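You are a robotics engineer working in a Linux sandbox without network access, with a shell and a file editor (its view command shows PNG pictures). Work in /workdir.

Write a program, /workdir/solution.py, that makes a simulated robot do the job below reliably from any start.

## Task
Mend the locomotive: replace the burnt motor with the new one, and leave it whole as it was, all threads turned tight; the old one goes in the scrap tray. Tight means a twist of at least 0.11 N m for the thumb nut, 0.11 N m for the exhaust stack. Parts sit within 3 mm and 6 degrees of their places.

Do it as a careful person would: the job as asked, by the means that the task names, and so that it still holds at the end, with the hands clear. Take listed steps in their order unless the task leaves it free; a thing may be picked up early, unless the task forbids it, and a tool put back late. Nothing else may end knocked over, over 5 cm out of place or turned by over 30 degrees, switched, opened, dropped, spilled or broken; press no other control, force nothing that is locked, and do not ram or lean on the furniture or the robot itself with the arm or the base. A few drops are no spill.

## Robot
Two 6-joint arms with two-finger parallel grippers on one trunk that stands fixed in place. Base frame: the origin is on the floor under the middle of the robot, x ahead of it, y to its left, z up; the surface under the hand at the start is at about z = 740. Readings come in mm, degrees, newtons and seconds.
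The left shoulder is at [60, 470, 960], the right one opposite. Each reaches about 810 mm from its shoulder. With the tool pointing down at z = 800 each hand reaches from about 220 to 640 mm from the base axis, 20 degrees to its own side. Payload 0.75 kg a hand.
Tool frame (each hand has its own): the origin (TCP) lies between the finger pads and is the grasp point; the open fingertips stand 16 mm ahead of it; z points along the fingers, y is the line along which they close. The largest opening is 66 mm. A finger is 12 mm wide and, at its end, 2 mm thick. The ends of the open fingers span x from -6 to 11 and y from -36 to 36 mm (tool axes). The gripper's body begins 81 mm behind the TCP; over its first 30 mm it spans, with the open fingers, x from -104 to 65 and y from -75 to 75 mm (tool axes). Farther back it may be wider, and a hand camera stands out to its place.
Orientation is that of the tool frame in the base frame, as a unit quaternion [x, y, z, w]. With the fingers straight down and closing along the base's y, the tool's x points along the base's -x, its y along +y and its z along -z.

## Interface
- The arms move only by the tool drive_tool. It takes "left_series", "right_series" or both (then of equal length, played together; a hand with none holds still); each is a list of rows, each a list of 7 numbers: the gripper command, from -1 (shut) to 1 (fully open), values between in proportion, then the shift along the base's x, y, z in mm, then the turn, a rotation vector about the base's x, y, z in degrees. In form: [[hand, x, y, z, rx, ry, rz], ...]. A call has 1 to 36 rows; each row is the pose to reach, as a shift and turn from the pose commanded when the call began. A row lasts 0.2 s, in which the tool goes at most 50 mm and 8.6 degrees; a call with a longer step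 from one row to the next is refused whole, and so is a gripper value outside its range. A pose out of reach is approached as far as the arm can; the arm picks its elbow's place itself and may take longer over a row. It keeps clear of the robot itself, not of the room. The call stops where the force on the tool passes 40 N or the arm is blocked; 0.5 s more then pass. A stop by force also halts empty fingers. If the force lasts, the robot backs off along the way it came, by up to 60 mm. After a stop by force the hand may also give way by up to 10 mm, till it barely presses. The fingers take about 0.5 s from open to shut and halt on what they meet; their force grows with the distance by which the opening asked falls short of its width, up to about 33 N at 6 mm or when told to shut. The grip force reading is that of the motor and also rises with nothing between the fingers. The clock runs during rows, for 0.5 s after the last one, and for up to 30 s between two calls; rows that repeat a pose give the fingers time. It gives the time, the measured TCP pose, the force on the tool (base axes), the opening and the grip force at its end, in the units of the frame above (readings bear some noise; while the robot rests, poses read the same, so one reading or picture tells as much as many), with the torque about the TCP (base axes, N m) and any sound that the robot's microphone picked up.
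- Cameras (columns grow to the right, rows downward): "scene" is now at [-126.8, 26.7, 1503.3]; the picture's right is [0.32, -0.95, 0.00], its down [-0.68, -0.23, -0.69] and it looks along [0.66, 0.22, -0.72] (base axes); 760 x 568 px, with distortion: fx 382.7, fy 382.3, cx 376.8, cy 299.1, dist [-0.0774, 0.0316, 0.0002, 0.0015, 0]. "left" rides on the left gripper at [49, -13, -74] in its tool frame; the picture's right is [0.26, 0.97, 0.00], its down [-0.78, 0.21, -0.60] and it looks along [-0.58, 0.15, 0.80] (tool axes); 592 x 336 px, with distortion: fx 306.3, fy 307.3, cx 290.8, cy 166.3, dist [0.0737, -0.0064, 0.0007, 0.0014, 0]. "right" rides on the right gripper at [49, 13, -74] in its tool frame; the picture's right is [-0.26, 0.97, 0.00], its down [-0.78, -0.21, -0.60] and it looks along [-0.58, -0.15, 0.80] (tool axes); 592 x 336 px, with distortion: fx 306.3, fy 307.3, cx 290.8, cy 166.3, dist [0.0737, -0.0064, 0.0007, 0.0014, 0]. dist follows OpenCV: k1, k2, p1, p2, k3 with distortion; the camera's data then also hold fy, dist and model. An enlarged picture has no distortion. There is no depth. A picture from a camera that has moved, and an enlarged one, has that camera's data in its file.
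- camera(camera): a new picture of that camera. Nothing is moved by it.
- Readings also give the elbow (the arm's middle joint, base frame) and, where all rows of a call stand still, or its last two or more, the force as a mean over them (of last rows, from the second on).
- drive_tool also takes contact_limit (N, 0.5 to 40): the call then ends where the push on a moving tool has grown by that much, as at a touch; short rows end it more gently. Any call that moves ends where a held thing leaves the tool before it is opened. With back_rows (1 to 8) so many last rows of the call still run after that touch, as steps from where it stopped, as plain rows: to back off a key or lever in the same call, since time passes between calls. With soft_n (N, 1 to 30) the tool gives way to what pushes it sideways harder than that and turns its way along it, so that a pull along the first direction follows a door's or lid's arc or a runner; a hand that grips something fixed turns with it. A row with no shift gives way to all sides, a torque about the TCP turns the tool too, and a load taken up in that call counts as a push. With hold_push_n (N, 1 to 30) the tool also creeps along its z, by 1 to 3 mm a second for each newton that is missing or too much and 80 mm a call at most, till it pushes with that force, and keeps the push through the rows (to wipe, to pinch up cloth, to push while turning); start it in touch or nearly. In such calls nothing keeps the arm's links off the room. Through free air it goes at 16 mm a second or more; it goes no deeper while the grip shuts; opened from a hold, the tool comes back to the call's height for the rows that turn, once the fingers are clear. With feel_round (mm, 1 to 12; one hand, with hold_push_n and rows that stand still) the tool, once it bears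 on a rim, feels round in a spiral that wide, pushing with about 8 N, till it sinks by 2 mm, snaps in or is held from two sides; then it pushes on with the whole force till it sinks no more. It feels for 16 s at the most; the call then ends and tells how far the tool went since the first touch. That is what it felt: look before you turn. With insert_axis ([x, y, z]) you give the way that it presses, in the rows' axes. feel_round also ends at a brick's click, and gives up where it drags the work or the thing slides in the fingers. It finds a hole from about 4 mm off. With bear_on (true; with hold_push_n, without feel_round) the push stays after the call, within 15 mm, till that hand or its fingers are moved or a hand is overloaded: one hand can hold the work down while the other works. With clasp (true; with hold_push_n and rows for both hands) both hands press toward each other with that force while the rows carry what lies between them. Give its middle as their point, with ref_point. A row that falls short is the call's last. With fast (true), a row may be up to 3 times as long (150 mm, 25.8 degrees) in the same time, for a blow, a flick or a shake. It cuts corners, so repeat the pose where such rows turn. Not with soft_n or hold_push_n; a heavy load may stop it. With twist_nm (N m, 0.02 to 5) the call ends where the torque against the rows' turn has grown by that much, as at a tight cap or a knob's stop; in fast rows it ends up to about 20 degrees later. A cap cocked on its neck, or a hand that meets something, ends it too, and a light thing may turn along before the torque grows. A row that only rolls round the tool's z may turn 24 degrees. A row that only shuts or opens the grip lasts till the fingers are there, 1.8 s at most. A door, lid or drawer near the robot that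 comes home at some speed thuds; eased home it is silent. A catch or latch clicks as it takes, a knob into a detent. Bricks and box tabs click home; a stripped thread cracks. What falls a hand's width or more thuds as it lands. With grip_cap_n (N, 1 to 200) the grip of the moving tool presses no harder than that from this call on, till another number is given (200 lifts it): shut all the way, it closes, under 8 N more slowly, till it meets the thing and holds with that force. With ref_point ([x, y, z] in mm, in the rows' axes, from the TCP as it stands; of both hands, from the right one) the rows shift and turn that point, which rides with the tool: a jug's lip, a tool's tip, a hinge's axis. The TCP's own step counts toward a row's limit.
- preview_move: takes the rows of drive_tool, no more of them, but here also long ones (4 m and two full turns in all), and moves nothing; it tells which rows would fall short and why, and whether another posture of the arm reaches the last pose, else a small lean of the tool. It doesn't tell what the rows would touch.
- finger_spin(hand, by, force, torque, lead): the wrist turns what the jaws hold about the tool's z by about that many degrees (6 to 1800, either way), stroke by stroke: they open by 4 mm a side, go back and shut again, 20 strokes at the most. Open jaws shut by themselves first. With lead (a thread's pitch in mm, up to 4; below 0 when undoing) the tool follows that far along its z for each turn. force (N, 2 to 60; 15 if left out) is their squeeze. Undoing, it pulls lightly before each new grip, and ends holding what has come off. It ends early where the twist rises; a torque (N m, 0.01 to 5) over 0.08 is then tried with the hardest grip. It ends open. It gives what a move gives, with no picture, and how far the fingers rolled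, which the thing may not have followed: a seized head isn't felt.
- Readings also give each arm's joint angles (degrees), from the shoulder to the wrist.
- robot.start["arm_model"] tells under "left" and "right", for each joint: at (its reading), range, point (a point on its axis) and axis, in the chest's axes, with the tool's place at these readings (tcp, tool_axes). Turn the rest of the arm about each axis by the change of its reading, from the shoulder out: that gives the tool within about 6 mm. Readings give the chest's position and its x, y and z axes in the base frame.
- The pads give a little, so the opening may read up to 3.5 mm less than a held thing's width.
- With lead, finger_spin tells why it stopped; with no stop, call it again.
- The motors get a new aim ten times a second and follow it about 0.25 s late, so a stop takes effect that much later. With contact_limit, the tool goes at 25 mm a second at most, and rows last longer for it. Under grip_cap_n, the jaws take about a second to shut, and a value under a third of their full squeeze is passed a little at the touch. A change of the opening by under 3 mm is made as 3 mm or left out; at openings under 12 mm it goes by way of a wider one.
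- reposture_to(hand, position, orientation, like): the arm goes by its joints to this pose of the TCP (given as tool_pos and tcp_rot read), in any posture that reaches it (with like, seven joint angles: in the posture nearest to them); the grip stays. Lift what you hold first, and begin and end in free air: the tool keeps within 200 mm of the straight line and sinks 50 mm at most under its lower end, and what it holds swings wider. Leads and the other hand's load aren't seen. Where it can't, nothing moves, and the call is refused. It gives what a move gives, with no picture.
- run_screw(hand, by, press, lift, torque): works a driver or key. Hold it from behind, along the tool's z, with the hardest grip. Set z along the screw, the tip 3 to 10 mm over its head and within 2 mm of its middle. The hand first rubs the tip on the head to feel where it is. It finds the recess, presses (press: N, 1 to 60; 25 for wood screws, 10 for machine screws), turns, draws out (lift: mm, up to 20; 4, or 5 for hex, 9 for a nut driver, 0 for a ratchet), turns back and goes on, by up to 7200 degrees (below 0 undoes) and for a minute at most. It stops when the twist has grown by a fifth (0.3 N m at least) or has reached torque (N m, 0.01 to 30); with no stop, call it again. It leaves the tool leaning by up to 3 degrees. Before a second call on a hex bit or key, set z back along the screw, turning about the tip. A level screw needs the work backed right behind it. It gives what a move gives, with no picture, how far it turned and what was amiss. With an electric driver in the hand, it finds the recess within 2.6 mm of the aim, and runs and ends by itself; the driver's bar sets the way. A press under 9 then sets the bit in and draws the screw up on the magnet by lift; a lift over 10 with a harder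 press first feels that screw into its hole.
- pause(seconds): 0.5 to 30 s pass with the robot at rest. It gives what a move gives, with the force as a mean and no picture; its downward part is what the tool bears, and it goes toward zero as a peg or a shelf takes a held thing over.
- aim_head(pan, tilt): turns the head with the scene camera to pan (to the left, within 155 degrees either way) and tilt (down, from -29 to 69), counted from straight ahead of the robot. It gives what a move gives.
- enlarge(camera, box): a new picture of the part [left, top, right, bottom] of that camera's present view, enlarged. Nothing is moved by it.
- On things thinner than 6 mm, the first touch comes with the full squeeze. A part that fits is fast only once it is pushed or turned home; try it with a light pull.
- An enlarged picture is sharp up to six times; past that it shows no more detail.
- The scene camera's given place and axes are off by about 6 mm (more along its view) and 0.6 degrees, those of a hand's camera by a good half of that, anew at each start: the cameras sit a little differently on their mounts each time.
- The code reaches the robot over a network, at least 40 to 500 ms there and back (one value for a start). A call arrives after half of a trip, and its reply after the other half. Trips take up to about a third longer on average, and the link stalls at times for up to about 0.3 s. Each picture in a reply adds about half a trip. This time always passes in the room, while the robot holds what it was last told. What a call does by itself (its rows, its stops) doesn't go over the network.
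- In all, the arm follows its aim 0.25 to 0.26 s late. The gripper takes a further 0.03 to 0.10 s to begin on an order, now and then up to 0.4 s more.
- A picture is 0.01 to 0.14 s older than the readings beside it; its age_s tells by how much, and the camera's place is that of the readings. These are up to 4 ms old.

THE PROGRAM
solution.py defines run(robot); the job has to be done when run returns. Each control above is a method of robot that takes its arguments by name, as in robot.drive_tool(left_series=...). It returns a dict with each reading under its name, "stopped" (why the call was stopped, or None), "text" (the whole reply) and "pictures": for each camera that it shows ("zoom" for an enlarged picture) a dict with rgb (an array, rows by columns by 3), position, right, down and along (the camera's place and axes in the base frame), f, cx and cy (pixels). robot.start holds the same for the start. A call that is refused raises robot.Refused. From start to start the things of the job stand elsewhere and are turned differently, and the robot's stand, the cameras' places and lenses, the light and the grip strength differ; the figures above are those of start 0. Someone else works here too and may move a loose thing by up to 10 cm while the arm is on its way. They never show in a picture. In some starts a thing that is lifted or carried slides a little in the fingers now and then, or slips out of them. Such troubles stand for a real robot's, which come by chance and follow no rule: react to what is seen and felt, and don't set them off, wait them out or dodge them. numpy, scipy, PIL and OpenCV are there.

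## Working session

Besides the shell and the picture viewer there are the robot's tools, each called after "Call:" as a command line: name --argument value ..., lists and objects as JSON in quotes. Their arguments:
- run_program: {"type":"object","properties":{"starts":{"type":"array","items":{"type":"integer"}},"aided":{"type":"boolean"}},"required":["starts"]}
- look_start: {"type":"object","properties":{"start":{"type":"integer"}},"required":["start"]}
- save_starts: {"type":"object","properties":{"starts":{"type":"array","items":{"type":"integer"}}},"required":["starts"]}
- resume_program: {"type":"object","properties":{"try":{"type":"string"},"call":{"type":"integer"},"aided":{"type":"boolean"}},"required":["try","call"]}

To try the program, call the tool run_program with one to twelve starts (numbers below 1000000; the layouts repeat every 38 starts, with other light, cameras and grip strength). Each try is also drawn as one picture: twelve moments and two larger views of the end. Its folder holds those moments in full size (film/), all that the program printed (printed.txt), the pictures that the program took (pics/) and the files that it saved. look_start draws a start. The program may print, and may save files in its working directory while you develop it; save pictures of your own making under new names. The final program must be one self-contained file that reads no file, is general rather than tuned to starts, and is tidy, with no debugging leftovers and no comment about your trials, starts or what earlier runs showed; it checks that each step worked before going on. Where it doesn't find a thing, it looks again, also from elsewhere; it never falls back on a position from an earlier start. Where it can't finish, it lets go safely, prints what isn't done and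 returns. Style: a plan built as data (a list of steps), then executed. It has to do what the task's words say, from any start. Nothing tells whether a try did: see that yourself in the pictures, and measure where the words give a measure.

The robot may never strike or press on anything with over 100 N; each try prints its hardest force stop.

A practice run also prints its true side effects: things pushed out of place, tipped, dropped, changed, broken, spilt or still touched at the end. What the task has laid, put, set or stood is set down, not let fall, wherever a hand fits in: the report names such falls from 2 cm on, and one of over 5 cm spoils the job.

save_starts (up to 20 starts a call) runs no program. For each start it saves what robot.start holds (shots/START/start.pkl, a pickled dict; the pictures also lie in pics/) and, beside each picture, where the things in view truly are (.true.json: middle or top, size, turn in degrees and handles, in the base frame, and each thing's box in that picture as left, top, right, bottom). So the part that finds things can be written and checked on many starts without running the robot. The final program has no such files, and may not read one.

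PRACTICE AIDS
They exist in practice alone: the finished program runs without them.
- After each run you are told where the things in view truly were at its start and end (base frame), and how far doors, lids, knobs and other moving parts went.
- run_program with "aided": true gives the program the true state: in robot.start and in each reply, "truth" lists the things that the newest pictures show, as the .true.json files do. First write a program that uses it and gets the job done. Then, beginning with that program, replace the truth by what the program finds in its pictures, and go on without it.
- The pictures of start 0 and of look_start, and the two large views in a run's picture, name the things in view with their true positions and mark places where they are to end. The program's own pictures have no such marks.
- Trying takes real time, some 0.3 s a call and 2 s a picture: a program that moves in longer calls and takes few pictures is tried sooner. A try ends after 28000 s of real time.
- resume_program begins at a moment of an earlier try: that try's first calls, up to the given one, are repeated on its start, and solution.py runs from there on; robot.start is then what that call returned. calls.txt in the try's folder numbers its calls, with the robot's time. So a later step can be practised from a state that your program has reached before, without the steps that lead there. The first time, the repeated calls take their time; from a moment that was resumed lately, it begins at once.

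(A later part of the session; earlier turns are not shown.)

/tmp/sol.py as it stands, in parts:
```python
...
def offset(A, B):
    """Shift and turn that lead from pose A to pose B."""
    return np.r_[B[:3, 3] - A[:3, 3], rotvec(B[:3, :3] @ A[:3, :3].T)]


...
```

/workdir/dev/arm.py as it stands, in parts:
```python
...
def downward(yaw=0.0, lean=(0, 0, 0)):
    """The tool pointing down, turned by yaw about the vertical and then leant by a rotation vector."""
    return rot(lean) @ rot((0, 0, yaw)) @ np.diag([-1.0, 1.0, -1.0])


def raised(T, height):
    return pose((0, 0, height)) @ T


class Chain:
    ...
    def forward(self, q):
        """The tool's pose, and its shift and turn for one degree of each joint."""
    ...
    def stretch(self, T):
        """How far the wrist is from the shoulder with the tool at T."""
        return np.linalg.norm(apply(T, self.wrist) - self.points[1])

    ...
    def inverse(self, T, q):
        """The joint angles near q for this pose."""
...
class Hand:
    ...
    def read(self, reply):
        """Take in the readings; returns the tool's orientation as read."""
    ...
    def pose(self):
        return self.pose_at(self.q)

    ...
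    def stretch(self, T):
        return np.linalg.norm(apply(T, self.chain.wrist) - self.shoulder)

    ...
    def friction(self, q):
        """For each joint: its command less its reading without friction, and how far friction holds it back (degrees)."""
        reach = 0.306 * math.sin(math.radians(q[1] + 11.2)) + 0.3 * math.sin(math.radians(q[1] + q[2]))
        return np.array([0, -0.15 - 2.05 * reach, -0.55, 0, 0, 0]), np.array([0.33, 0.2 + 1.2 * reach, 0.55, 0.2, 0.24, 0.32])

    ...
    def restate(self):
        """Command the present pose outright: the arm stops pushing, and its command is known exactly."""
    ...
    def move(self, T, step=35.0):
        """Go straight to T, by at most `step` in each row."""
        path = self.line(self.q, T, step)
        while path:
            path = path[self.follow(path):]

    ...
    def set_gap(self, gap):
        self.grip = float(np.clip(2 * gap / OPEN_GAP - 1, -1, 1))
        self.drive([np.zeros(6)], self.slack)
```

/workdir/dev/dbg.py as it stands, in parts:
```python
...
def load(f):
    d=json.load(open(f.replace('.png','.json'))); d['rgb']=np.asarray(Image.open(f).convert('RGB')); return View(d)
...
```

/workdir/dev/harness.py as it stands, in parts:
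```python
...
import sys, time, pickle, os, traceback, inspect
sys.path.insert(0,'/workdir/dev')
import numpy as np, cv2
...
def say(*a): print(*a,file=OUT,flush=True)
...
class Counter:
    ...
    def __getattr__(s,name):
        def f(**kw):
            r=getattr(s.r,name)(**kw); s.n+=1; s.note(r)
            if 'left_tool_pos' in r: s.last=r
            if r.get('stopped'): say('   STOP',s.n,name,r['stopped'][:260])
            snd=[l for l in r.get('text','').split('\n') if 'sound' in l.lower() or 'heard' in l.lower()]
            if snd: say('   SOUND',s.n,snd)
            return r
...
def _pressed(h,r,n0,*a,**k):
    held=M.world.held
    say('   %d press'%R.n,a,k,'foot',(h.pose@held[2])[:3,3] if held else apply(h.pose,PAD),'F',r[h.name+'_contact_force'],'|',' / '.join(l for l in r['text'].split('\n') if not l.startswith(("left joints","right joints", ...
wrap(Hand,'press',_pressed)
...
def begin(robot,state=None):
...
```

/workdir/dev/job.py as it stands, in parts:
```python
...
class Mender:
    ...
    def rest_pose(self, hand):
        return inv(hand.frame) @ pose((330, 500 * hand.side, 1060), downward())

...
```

```bash
cd /workdir; cat > solution.py <<'EOF'
import sys; sys.path.insert(0,'/workdir/dev')
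from harness import *
@guarded
def run(robot):
    R,M=begin(robot); rng=np.random.default_rng(int(abs(robot.start['left_tool_pos'][0])*10)); LOG=[]
    for h in M.hands: h.move(M.rest_pose(h))
    for h in M.hands:
      h.set_gap(20)
      for y in (66,-15,-59):
        T=pose((300,y*h.side,865),downward(-60*h.side))
        h.move(raised(T,110)); h.move(T); h.restate(); say(h.name,h.stretch(T),h.q)
        c=h.q+h.friction(h.q)[0]; G=h.chain.forward(c)[0]; c0=c.copy()
        R.reposture_to(hand=h.name,position=G[:3,3].tolist(),like=np.insert(c,2,0).tolist(),orientation=Rotation.from_matrix(G[:3,:3]).as_quat().tolist())
        r=(G[:3,3]-h.shoulder)*(1,1,0); r/=np.linalg.norm(r); t=np.cross((0,0,1),r); z=np.array([0,0,1.]); B=np.array([r,t,z]); at=np.zeros(3)
        for k in range(44):
            s=np.array([rng.choice([0,.3,.7,1.5])*rng.choice([-1,1]),rng.choice([0,.5,2,6])*rng.choice([-1,1]),rng.choice([0,-2.2,-3,-4])])
            if k%11==10: s[2]=-at[2]
            s[:2]*=np.where(np.abs(at+s)[:2]>(3,8),-1,1); at=at+s; step=s@B
            rows=[step+z*2.2,step]
            cs=[h.chain.inverse(pose(x)@G,c) for x in rows]; G=pose(step)@G; c=cs[-1]
            rep=R.drive_tool(**{h.name+'_series':[[h.grip,*map(float,x),0,0,0] for x in rows]})
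            h.read(rep); LOG.append((h.name,y,cs,h.q.copy(),s,offset(G,h.chain.forward(h.q)[0])[:3]@B.T,rep[h.name+'_contact_force']))
        h.aim=G[:3,:3]; h.move(raised(h.pose,110))
      h.move(M.rest_pose(h))
    pickle.dump(LOG,open('log.pkl','wb'))
EOF
```

```text
(no output)
```

Call:
run_program --starts '[0,1,2,4,12,13]' --aided true

```text
start 0: the program ran to its end; ended at 349 s after 300 calls; force stops 0; side effects: none; picture: runs/048_start0/film.png
truly, at the start (base frame, mm): new motor middle [433.0, 360.0, 774.0], turned -34.0 degrees; engine bonnet middle [435.0, 77.0, 825.0], turned -90.0 degrees; locomotive cab middle [435.0, 173.0, 846.0], turned -90.0 degrees; exhaust stack middle [435.0, 19.0, 872.0], turned -90.0 degrees; scrap tray top [485.0, -185.0, 756.0], turned 90.0 degrees; scrap tray middle [485.0, -185.0, 763.0], turned -90.0 degrees; locomotive chassis middle [435.0, 105.0, 814.0], turned -90.0 degrees; locomotive project board middle [400.0, 105.0, 760.0], turned -90.0 degrees; locomotive leaflet middle [705.0, 75.0, 873.0], turned -89.0 degrees
truly, at the end (base frame, mm): new motor middle [433.0, 360.0, 774.0], turned -34.0 degrees; engine bonnet middle [435.0, 77.0, 825.0], turned -90.0 degrees; locomotive cab middle [435.0, 173.0, 846.0], turned -90.0 degrees; exhaust stack middle [435.0, 19.0, 872.0], turned -90.0 degrees; scrap tray top [485.0, -185.0, 756.0], turned 90.0 degrees; duster middle [530.0, 663.0, 757.0], its own corners [[550.0, 675.0, 741.0], [598.0, 733.0, 741.0], [525.0, 715.0, 743.0], [504.0, 560.0, 742.0]], 33% lying open; green t-shirt middle [601.0, -497.0, 776.0], its own corners (two of the hem, then the upper outer ends) [[681.0, -500.0, 743.0], [606.0, -519.0, 741.0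], [583.0, -397.0, 741.0], [661.0, -568.0, 743.0]], the middle of its top edge [508.0, -443.0, 742.0], 17% lying open

start 1: the program ran to its end; ended at 392 s after 300 calls; force stops 0; side effects: none; picture: runs/048_start1/film.png
truly, at the start (base frame, mm): new motor middle [445.0, 337.0, 774.0], turned 40.0 degrees; engine bonnet middle [435.0, 27.0, 825.0], turned -90.0 degrees; locomotive cab middle [435.0, 123.0, 846.0], turned -90.0 degrees; exhaust stack middle [435.0, -31.0, 872.0], turned -90.0 degrees; scrap tray top [485.0, -235.0, 756.0], turned 90.0 degrees; locomotive chassis middle [435.0, 55.0, 814.0], turned -90.0 degrees; locomotive project board middle [400.0, 55.0, 760.0], turned -90.0 degrees; scrap tray middle [485.0, -235.0, 763.0], turned -90.0 degrees; locomotive leaflet middle [700.0, 65.0, 873.0], turned -86.0 degrees
truly, at the end (base frame, mm): new motor middle [445.0, 337.0, 774.0], turned 40.0 degrees; engine bonnet middle [435.0, 27.0, 825.0], turned -90.0 degrees; locomotive cab middle [435.0, 123.0, 846.0], turned -90.0 degrees; exhaust stack middle [435.0, -31.0, 872.0], turned -90.0 degrees; scrap tray top [485.0, -235.0, 756.0], turned 90.0 degrees; duster middle [530.0, 613.0, 757.0], its own corners [[550.0, 625.0, 741.0], [598.0, 683.0, 741.0], [525.0, 665.0, 743.0], [504.0, 510.0, 742.0]], 33% lying open; green t-shirt middle [601.0, -547.0, 776.0], its own corners (two of the hem, then the upper outer ends) [[681.0, -550.0, 743.0], [606.0, -569.0, 741.0], [583.0, -447.0, 741.0], [661.0, -618.0, 743.0]], the middle of its top edge [508.0, -493.0, 742.0], 17% lying open; scrap tray middle [485.0, -235.0, 763.0], turned -90.0 degrees

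start 2: the program ran to its end; ended at 339 s after 300 calls; force stops 0; side effects: none; picture: runs/048_start2/film.png
truly, at the start (base frame, mm): new motor middle [487.0, 141.0, 774.0], turned 122.0 degrees; engine bonnet middle [435.0, -123.0, 825.0], turned -90.0 degrees; locomotive cab middle [435.0, -27.0, 846.0], turned -90.0 degrees; exhaust stack middle [435.0, -181.0, 872.0], turned -90.0 degrees; scrap tray top [485.0, -385.0, 756.0], turned 90.0 degrees; locomotive chassis middle [435.0, -95.0, 814.0], turned -90.0 degrees; locomotive project board middle [400.0, -95.0, 760.0], turned -90.0 degrees; locomotive leaflet middle [693.0, -107.0, 873.0], turned -88.0 degrees; scrap tray middle [485.0, -385.0, 763.0], turned -90.0 degrees
truly, at the end (base frame, mm): new motor middle [487.0, 141.0, 774.0], turned 122.0 degrees; engine bonnet middle [435.0, -123.0, 825.0], turned -90.0 degrees; locomotive cab middle [435.0, -27.0, 846.0], turned -90.0 degrees; exhaust stack middle [435.0, -181.0, 872.0], turned -90.0 degrees; scrap tray top [485.0, -385.0, 756.0], turned 90.0 degrees; scrap tray middle [485.0, -385.0, 763.0], turned -90.0 degrees; duster middle [530.0, 463.0, 757.0], its own corners [[550.0, 475.0, 741.0], [598.0, 533.0, 741.0], [525.0, 515.0, 743.0], [504.0, 360.0, 742.0]], 33% lying open; green t-shirt middle [601.0, -697.0, 776.0], its own corners (two of the hem, then the upper outer ends) [[681.0, -700.0, 743.0], [606.0, -719.0, 741.0], [583.0, -597.0, 741.0], [661.0, -768.0, 743.0]], the middle of its top edge [508.0, -643.0, 742.0], 17% lying open

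start 4: the program ran to its end; ended at 336 s after 300 calls; force stops 0; side effects: none; picture: runs/048_start4/film.png
truly, at the start (base frame, mm): new motor middle [519.0, 159.0, 764.0], turned -90.0 degrees; engine bonnet middle [435.0, -73.0, 825.0], turned -90.0 degrees; locomotive cab middle [435.0, 23.0, 846.0], turned -90.0 degrees; exhaust stack middle [435.0, -131.0, 872.0], turned -90.0 degrees; scrap tray top [485.0, -335.0, 756.0], turned 90.0 degrees; locomotive chassis middle [435.0, -45.0, 814.0], turned -90.0 degrees; locomotive project board middle [400.0, -45.0, 760.0], turned -90.0 degrees; scrap tray middle [485.0, -335.0, 763.0], turned -90.0 degrees
truly, at the end (base frame, mm): new motor middle [519.0, 159.0, 764.0], turned -90.0 degrees; engine bonnet middle [435.0, -73.0, 825.0], turned -90.0 degrees; locomotive cab middle [435.0, 23.0, 846.0], turned -90.0 degrees; exhaust stack middle [435.0, -131.0, 872.0], turned -90.0 degrees; scrap tray top [485.0, -335.0, 756.0], turned 90.0 degrees; duster middle [530.0, 513.0, 757.0], its own corners [[550.0, 525.0, 741.0], [598.0, 583.0, 741.0], [525.0, 565.0, 743.0], [504.0, 410.0, 742.0]], 33% lying open; scrap tray middle [485.0, -335.0, 763.0], turned -90.0 degrees; green t-shirt middle [601.0, -647.0, 776.0], its own corners (two of the hem, then the upper outer ends) [[681.0, -650.0, 743.0], [606.0, -669.0, 741.0], [583.0, -547.0, 741.0], [661.0, -718.0, 743.0]], the middle of its top edge [508.0, -593.0, 742.0], 17% lying open

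start 12: the program ran to its end; ended at 342 s after 300 calls; force stops 0; side effects: none; picture: runs/048_start12/film.png
truly, at the start (base frame, mm): new motor middle [479.0, 236.0, 774.0], turned 152.0 degrees; engine bonnet middle [435.0, -23.0, 825.0], turned -90.0 degrees; locomotive cab middle [435.0, 73.0, 846.0], turned -90.0 degrees; exhaust stack middle [435.0, -81.0, 872.0], turned -90.0 degrees; scrap tray top [485.0, -285.0, 756.0], turned 90.0 degrees; locomotive chassis middle [435.0, 5.0, 814.0], turned -90.0 degrees; locomotive project board middle [400.0, 5.0, 760.0], turned -90.0 degrees; scrap tray middle [485.0, -285.0, 763.0], turned -90.0 degrees; locomotive leaflet middle [706.0, 7.0, 873.0], turned -95.0 degrees
truly, at the end (base frame, mm): new motor middle [479.0, 236.0, 774.0], turned 152.0 degrees; engine bonnet middle [435.0, -23.0, 825.0], turned -90.0 degrees; locomotive cab middle [435.0, 73.0, 846.0], turned -90.0 degrees; exhaust stack middle [435.0, -81.0, 872.0], turned -90.0 degrees; scrap tray top [485.0, -285.0, 756.0], turned 90.0 degrees; duster middle [530.0, 563.0, 757.0], its own corners [[550.0, 575.0, 741.0], [598.0, 633.0, 741.0], [525.0, 615.0, 743.0], [504.0, 460.0, 742.0]], 33% lying open; scrap tray middle [485.0, -285.0, 763.0], turned -90.0 degrees; green t-shirt middle [601.0, -597.0, 776.0], its own corners (two of the hem, then the upper outer ends) [[681.0, -600.0, 743.0], [606.0, -619.0, 741.0], [583.0, -497.0, 741.0], [661.0, -668.0, 743.0]], the middle of its top edge [508.0, -543.0, 742.0], 17% lying open

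start 13: the program ran to its end; ended at 358 s after 300 calls; force stops 0; side effects: none; picture: runs/048_start13/film.png
truly, at the start (base frame, mm): new motor middle [372.0, 261.0, 774.0], turned -70.0 degrees; engine bonnet middle [435.0, 27.0, 825.0], turned -90.0 degrees; locomotive cab middle [435.0, 123.0, 846.0], turned -90.0 degrees; exhaust stack middle [435.0, -31.0, 872.0], turned -90.0 degrees; scrap tray top [485.0, -235.0, 756.0], turned 90.0 degrees; locomotive chassis middle [435.0, 55.0, 814.0], turned -90.0 degrees; locomotive project board middle [400.0, 55.0, 760.0], turned -90.0 degrees; scrap tray middle [485.0, -235.0, 763.0], turned -90.0 degrees
truly, at the end (base frame, mm): new motor middle [372.0, 261.0, 774.0], turned -70.0 degrees; engine bonnet middle [435.0, 27.0, 825.0], turned -90.0 degrees; locomotive cab middle [435.0, 123.0, 846.0], turned -90.0 degrees; exhaust stack middle [435.0, -31.0, 872.0], turned -90.0 degrees; scrap tray top [485.0, -235.0, 756.0], turned 90.0 degrees; duster middle [530.0, 613.0, 757.0], its own corners [[550.0, 625.0, 741.0], [598.0, 683.0, 741.0], [525.0, 665.0, 743.0], [504.0, 510.0, 742.0]], 33% lying open; green t-shirt middle [601.0, -547.0, 776.0], its own corners (two of the hem, then the upper outer ends) [[681.0, -550.0, 743.0], [606.0, -569.0, 741.0], [583.0, -447.0, 741.0], [661.0, -618.0, 743.0]], the middle of its top edge [508.0, -493.0, 742.0], 17% lying open; scrap tray middle [485.0, -235.0, 763.0], turned -90.0 degrees
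```

```bash
cd /workdir; python - <<'EOF'
import pickle,numpy as np
np.set_printoptions(precision=2,suppress=True,linewidth=220,sign=' ',floatmode='fixed')
L=pickle.load(open('/workdir/runs/048_start1/log.pkl','rb'))
for a,b in list(zip(L,L[1:]))[22:44]+list(zip(L,L[1:]))[88:131]:
    print(b[1],b[4].round(1),'dc',(b[2][1]-a[2][1])[[0,1,2,4]],'went',(b[3]-a[3])[[0,1,2,4]],'sl',(b[2][1]-b[3])[[0,1,2,3,4]],'off',b[5])
EOF
```

```text
66 [ 1.50  6.00 -4.00] dc [-0.73  0.59 -0.18 -0.42] went [-0.24 -0.00  0.00 -0.55] sl [-0.27 -1.12 -0.39  0.03 -0.29] off [ -5.05  -2.13 -11.04]
66 [ 0.00 -2.00  0.00] dc [ 0.24 -0.00  0.00 -0.00] went [ 0.01  0.01 -0.04  0.04] sl [-0.03 -1.13 -0.34  0.02 -0.32] off [ -4.97  -0.18 -10.94]
66 [-1.50 -0.50 -3.00] dc [ 0.06 -0.02  0.67 -0.65] went [-0.03 -0.04  0.32 -0.68] sl [ 0.06 -1.11  0.01  0.02 -0.29] off [-2.86  0.54 -9.14]
66 [ 0.00  2.00 -3.00] dc [-0.24  0.25  0.20 -0.45] went [ 0.00  0.01  0.09 -0.33] sl [-0.18 -0.87  0.12  0.02 -0.41] off [-2.28 -1.46 -6.64]
66 [ 0.30 -0.00 -3.00] dc [ 0.00  0.30  0.11 -0.41] went [ 0.03  0.03  0.20 -0.50] sl [-0.22 -0.59  0.02  0.02 -0.32] off [-2.07 -1.76 -4.84]
66 [-0.00 -0.50 -3.00] dc [ 0.06  0.25  0.19 -0.45] went [-0.01  0.14  0.22 -0.53] sl [-0.14 -0.48 -0.01  0.07 -0.24] off [-1.77 -0.97 -4.03]
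66 [-0.70  0.00 -4.00] dc [-0.00  0.23  0.46 -0.68] went [ 0.01  0.16  0.49 -0.67] sl [-0.15 -0.41 -0.05  0.07 -0.26] off [-1.93 -1.04 -3.64]
66 [-0.00  0.50 -3.00] dc [-0.06  0.27  0.18 -0.44] went [-0.02  0.38  0.09 -0.43] sl [-0.19 -0.53  0.04  0.05 -0.27] off [-1.74 -1.42 -4.23]
66 [-0.00 -6.00 -3.00] dc [ 0.73  0.27  0.18 -0.44] went [ 0.30  0.20  0.19 -0.40] sl [ 0.24 -0.47  0.03  0.04 -0.31] off [-1.84  2.08 -3.74]
66 [ 0.70 -0.00 30.00] dc [-0.00 -2.39 -2.20  4.59] went [-0.00 -0.86 -1.60  4.49] sl [ 0.24 -2.00 -0.58  0.02 -0.21] off [ -7.21   2.06 -19.13]
66 [-1.50  2.00  0.00] dc [-0.24 -0.27  0.46 -0.19] went [ 0.03 -0.22 -0.04 -0.07] sl [-0.04 -2.04 -0.08  0.02 -0.33] off [ -4.83  -0.22 -17.14]
66 [ 1.50  2.00 -4.00] dc [-0.24  0.58 -0.16 -0.42] went [-0.03 -0.07  0.05 -0.40] sl [-0.25 -1.40 -0.28  0.05 -0.35] off [ -5.09  -1.91 -12.84]
66 [ 1.50 -0.50 -4.00] dc [ 0.06  0.58 -0.17 -0.42] went [ 0.00  0.01 -0.05 -0.41] sl [-0.19 -0.82 -0.40  0.03 -0.36] off [-4.90 -1.50 -8.74]
66 [-0.00  6.00 -3.00] dc [-0.73  0.25  0.19 -0.45] went [-0.63 -0.02  0.04 -0.47] sl [-0.29 -0.55 -0.25  0.09 -0.33] off [-3.47 -2.17 -5.74]
66 [ 0.00 -0.50  0.00] dc [ 0.06 -0.00  0.00 -0.00] went [-0.01 -0.00  0.03 -0.12] sl [-0.22 -0.55 -0.27  0.07 -0.22] off [-3.19 -1.61 -5.84]
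66 [ 0.30 -2.00  0.00] dc [ 0.24  0.05 -0.08  0.04] went [ 0.01  0.11 -0.05  0.11] sl [ 0.01 -0.61 -0.31  0.06 -0.29] off [-3.82  0.24 -6.54]
66 [-0.00 -0.00  0.00] dc [ 0.00  0.00 -0.00  0.00] went [-0.00  0.01  0.00 -0.01] sl [ 0.01 -0.62 -0.31  0.06 -0.29] off [-3.82  0.24 -6.64]
66 [-0.70  0.50 -2.20] dc [-0.06  0.06  0.36 -0.42] went [-0.00  0.03 -0.01 -0.30] sl [-0.05 -0.60  0.07  0.07 -0.40] off [-2.04 -0.21 -4.64]
66 [-1.50 -0.00 -2.20] dc [-0.00 -0.08  0.60 -0.52] went [ 0.00 -0.01  0.65 -0.59] sl [-0.05 -0.67  0.02  0.06 -0.33] off [-2.20 -0.26 -5.44]
66 [-0.30  2.00 -4.00] dc [-0.24  0.29  0.34 -0.63] went [-0.04  0.10  0.30 -0.68] sl [-0.26 -0.47  0.06  0.07 -0.29] off [-1.47 -1.93 -3.64]
66 [  0.00   0.00  19.40] dc [-0.00 -1.58 -1.35  2.93] went [-0.03 -0.12 -0.64  2.83] sl [-0.23 -1.94 -0.65  0.03 -0.19] off [ -7.39  -1.90 -18.94]
-15 [-0.70  2.00 -3.00] dc [  5.27  14.05 -24.76   9.93] went [  5.24  13.38 -24.91   9.61] sl [-0.20 -1.27 -0.50 -0.01  0.14] off [ -3.88  -1.96 -14.58]
-59 [-0.70  6.00  0.00] dc [-0.60 -0.27  0.51 -0.25] went [-0.22 -0.02  0.49 -0.18] sl [-0.37 -1.89 -0.48  0.07  0.18] off [ -4.26  -3.50 -21.69]
-59 [ 0.30 -0.50  0.00] dc [ 0.05  0.12 -0.23  0.11] went [-0.01 -0.04  0.14 -0.09] sl [-0.30 -1.73 -0.85  0.06  0.38] off [ -4.74  -2.92 -21.99]
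-59 [ 1.50 -6.00  0.00] dc [ 0.60  0.60 -1.16  0.56] went [ 0.03 -0.06 -1.03  0.88] sl [ 0.26 -1.07 -0.97  0.05  0.06] off [ -5.16   2.80 -15.99]
-59 [-0.00  0.50 -3.00] dc [-0.05  0.05  0.48 -0.53] went [-0.03  0.04  0.15 -0.75] sl [ 0.24 -1.06 -0.65 -0.04  0.28] off [ -3.19   2.28 -14.19]
-59 [-0.70 -0.50 -4.00] dc [ 0.05 -0.20  1.14 -0.95] went [ 0.05 -0.00  0.81 -0.69] sl [ 0.23 -1.26 -0.31  0.06  0.02] off [ -3.24   2.57 -14.39]
-59 [-0.00  2.00  0.00] dc [-0.20  0.00 -0.00  0.00] went [ 0.00 -0.02  0.03  0.01] sl [ 0.03 -1.24 -0.34  0.06  0.01] off [ -3.38   0.52 -14.39]
-59 [-1.50 -0.50  0.00] dc [ 0.05 -0.58  1.12 -0.54] went [-0.02  0.06  0.84 -0.52] sl [ 0.10 -1.88 -0.06  0.06 -0.01] off [ -3.54   1.24 -19.39]
-59 [-0.00 -6.00 -4.00] dc [ 0.60  0.12  0.53 -0.65] went [ 0.51  0.01  0.70 -0.73] sl [ 0.19 -1.77 -0.23  0.01  0.06] off [ -3.86   1.99 -19.09]
-59 [ 0.00  2.00 -3.00] dc [-0.20  0.09  0.40 -0.49] went [ 0.02  0.02  0.33 -0.39] sl [-0.03 -1.69 -0.17  0.04 -0.03] off [ -3.90  -0.10 -17.99]
-59 [ 0.00 -0.50 18.00] dc [ 0.05 -0.44 -2.60  3.04] went [-0.02 -0.18 -1.18  2.46] sl [ 0.04 -1.95 -1.59  0.03  0.54] off [ -7.36   0.56 -27.99]
-59 [ 0.00 -0.50 -3.00] dc [ 0.05  0.05  0.48 -0.53] went [ 0.05 -0.04 -0.05 -0.16] sl [ 0.04 -1.86 -1.07  0.06  0.18] off [ -6.53   0.69 -24.39]
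-59 [-0.70 -0.50 -4.00] dc [ 0.05 -0.19  1.12 -0.94] went [-0.03  0.03  0.48 -0.93] sl [ 0.12 -2.08 -0.43 -0.00  0.17] off [ -4.59   1.27 -23.19]
-59 [ 1.50 -2.00 -2.20] dc [ 0.20  0.64 -0.81  0.17] went [ 0.01 -0.07 -0.27  0.22] sl [ 0.31 -1.37 -0.96  0.02  0.11] off [ -5.64   3.28 -18.89]
-59 [ 0.00  0.00 -4.00] dc [-0.00  0.10  0.57 -0.67] went [ 0.05  0.05 -0.10 -0.56] sl [ 0.26 -1.32 -0.29  0.01 -0.00] off [ -3.38   2.68 -14.89]
-59 [-0.30  6.00 -2.20] dc [-0.60 -0.06  0.54 -0.48] went [ 0.01 -0.02  0.36 -0.55] sl [-0.35 -1.36 -0.10  0.05  0.07] off [ -2.55  -3.34 -14.29]
-59 [-0.30 -0.50 -2.20] dc [ 0.05 -0.04  0.50 -0.46] went [ 0.00  0.06  0.69 -0.44] sl [-0.30 -1.46 -0.28  0.07  0.05] off [ -3.64  -2.75 -16.29]
-59 [ 0.70  0.50 -3.00] dc [-0.05  0.36 -0.12 -0.24] went [-0.01 -0.03  0.08 -0.31] sl [-0.33 -1.07 -0.49  0.05  0.12] off [ -3.53  -3.18 -13.39]
-59 [-0.30  0.00  0.00] dc [ 0.00 -0.11  0.21 -0.10] went [-0.01 -0.02  0.08 -0.03] sl [-0.32 -1.16 -0.35  0.04  0.04] off [ -3.41  -3.10 -13.59]
-59 [-1.50 -0.00 -2.20] dc [ 0.00 -0.46  1.31 -0.85] went [-0.02  0.06  1.39 -1.01] sl [-0.30 -1.68 -0.42  0.01  0.21] off [ -4.29  -3.00 -19.19]
-59 [-0.30  0.50 -3.00] dc [-0.05  0.01  0.55 -0.56] went [-0.00 -0.01  0.31 -0.41] sl [-0.35 -1.65 -0.19  0.08  0.06] off [ -3.86  -3.22 -17.69]
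-59 [  1.50   6.00  25.80] dc [-0.60 -0.17 -4.62  4.79] went [-0.64 -0.18 -3.45  4.47] sl [-0.30 -1.64 -1.36  0.05  0.37] off [ -6.42  -2.90 -23.69]
-59 [-0.30  2.00  0.00] dc [-0.20 -0.11  0.21 -0.10] went [-0.18  0.00 -0.16  0.15] sl [-0.32 -1.75 -0.99  0.07  0.12] off [ -6.04  -3.07 -22.89]
-59 [ 0.30  0.00 -2.20] dc [ 0.00  0.15  0.12 -0.28] went [-0.02 -0.03 -0.01 -0.39] sl [-0.30 -1.57 -0.86  0.08  0.23] off [ -4.91  -2.84 -20.39]
-59 [ 0.30 -2.00 -4.00] dc [ 0.20  0.18  0.41 -0.60] went [ 0.03 -0.01  0.42 -0.72] sl [-0.13 -1.38 -0.86  0.07  0.35] off [ -4.35  -1.13 -18.49]
-59 [-0.70  2.00 -4.00] dc [-0.20 -0.17  1.09 -0.92] went [-0.02  0.03  0.49 -0.60] sl [-0.31 -1.58 -0.26  0.06  0.03] off [ -3.57  -2.95 -17.39]
-59 [ 0.70 -6.00 -2.20] dc [ 0.60  0.31 -0.17 -0.14] went [ 0.04 -0.04  0.10 -0.10] sl [ 0.25 -1.23 -0.53  0.09 -0.01] off [ -4.26   2.83 -15.29]
-59 [ 0.00 -6.00 -3.00] dc [ 0.60  0.09  0.40 -0.49] went [ 0.65  0.03  0.50 -0.68] sl [ 0.20 -1.17 -0.63  0.02  0.18] off [ -3.96   2.08 -15.19]
-59 [ 0.70 -0.50 -3.00] dc [ 0.05  0.36 -0.12 -0.24] went [ 0.02  0.02  0.20 -0.43] sl [ 0.23 -0.84 -0.95  0.05  0.37] off [ -4.03   2.51 -13.49]
-59 [ 0.70  6.00 -2.20] dc [-0.60  0.33 -0.22 -0.11] went [ 0.01 -0.01  0.04 -0.08] sl [-0.37 -0.50 -1.21  0.10  0.33] off [ -4.59  -3.44 -11.39]
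-59 [-0.00 -0.00 -3.00] dc [-0.00  0.10  0.38 -0.48] went [-0.01  0.02  0.01 -0.39] sl [-0.36 -0.41 -0.84  0.06  0.24] off [-3.30 -3.49 -8.59]
-59 [-0.70 -0.00  0.00] dc [-0.00 -0.26  0.51 -0.24] went [-0.03  0.07  0.35 -0.24] sl [-0.34 -0.74 -0.68  0.08  0.23] off [ -3.32  -3.15 -11.09]
-59 [  1.50   0.50  23.60] dc [-0.05  0.05 -4.62  4.56] went [-0.10 -0.22 -3.99  4.43] sl [-0.29 -0.48 -1.30  0.06  0.36] off [ -4.18  -2.74 -11.69]
-59 [-0.70  6.00 -2.20] dc [-0.60 -0.25  0.91 -0.65] went [-0.60  0.04 -0.08 -0.21] sl [-0.29 -0.77 -0.31  0.09 -0.08] off [-2.56 -2.66 -9.49]
-59 [ 1.50 -0.00 -4.00] dc [ 0.00  0.69 -0.56 -0.12] went [ 0.00  0.24  0.04 -0.39] sl [-0.29 -0.32 -0.91  0.07  0.18] off [-3.21 -2.73 -8.10]
-59 [-0.70 -6.00 -4.00] dc [ 0.59 -0.25  1.24 -1.00] went [ 0.04  0.14  0.29 -0.70] sl [ 0.26 -0.70  0.04  0.03 -0.12] off [-1.41  2.77 -6.99]
-59 [ 1.50 -0.00 -2.20] dc [ 0.00  0.67 -0.87  0.20] went [ 0.02  0.50 -0.04 -0.03] sl [ 0.24 -0.54 -0.79  0.07  0.12] off [-3.49  2.71 -9.69]
-59 [-1.50 -6.00 -4.00] dc [ 0.59 -0.52  1.77 -1.25] went [ 0.60  0.11  1.08 -1.10] sl [ 0.24 -1.17 -0.11  0.08 -0.03] off [ -2.57   2.69 -12.49]
-59 [ 1.50 -0.00  0.00] dc [-0.00  0.61 -1.18  0.57] went [ 0.03 -0.05 -0.30  0.40] sl [ 0.21 -0.52 -0.99  0.06  0.13] off [ -4.23   2.33 -10.49]
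-59 [-0.30 -0.00 -3.00] dc [ 0.00 -0.05  0.66 -0.62] went [ 0.00  0.05 -0.01 -0.54] sl [ 0.20 -0.62 -0.32  0.02  0.05] off [-2.14  2.16 -7.99]
-59 [-1.50 -0.00 -4.00] dc [ 0.00 -0.47  1.67 -1.20] went [-0.01  0.07  1.61 -1.15] sl [ 0.22 -1.15 -0.26  0.03  0.00] off [ -3.19   2.35 -13.09]
-59 [ 0.00  6.00 -2.20] dc [-0.59  0.07  0.28 -0.35] went [ 0.02  0.00  0.17 -0.25] sl [-0.40 -1.08 -0.15  0.09 -0.10] off [ -3.01  -3.73 -11.79]
-59 [ 0.00 -6.00  0.00] dc [ 0.59  0.00 -0.01  0.00] went [ 0.00  0.00  0.12 -0.16] sl [ 0.19 -1.08 -0.27  0.07  0.07] off [ -2.92   2.22 -12.39]
-59 [  1.50   2.00  25.60] dc [-0.20  0.06 -5.02  4.96] went [-0.00 -0.21 -4.01  4.68] sl [-0.00 -0.80 -1.28  0.07  0.34] off [ -4.65   0.22 -14.89]
```

```bash
cd /workdir; ls; ls dev; wc -l dev/*.py
```

```text
dev
pics
runs
shots
solution.py
start0
__pycache__
arm.py
arm_old.py
arm_v1.py
arm_v2.py
arm_v3.py
ba.py
build.py
crop.py
dbg.py
ex.py
fing_ba.py
harness.py
in_ba.py
job.py
job_v1.py
job_v2.py
job_v3.py
kin.py
lib0.py
loco_ba.py
model.py
model2.py
mont.py
off.py
par.pkl
par2.pkl
parts.py
resid.py
shots.py
sol_harness.py
t_find.py
t_plan.py
t_stud.py
trace.py
trace2.py
vis.py
world.py
world_v1.py
world_v2.py
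world_v3.py
   312 dev/arm.py
   241 dev/arm_old.py
   268 dev/arm_v1.py
   283 dev/arm_v2.py
   310 dev/arm_v3.py
    47 dev/ba.py
    23 dev/build.py
    16 dev/crop.py
    42 dev/dbg.py
    67 dev/ex.py
    40 dev/fing_ba.py
   105 dev/harness.py
    24 dev/in_ba.py
   557 dev/job.py
   410 dev/job_v1.py
   541 dev/job_v2.py
   537 dev/job_v3.py
    26 dev/kin.py
    38 dev/lib0.py
    29 dev/loco_ba.py
    48 dev/model.py
    29 dev/model2.py
    13 dev/mont.py
    18 dev/off.py
   141 dev/parts.py
    31 dev/resid.py
     7 dev/shots.py
     6 dev/sol_harness.py
    17 dev/t_find.py
    37 dev/t_plan.py
    25 dev/t_stud.py
    13 dev/trace.py
    12 dev/trace2.py
   312 dev/vis.py
   310 dev/world.py
   231 dev/world_v1.py
   310 dev/world_v2.py
   310 dev/world_v3.py
  5786 total
```

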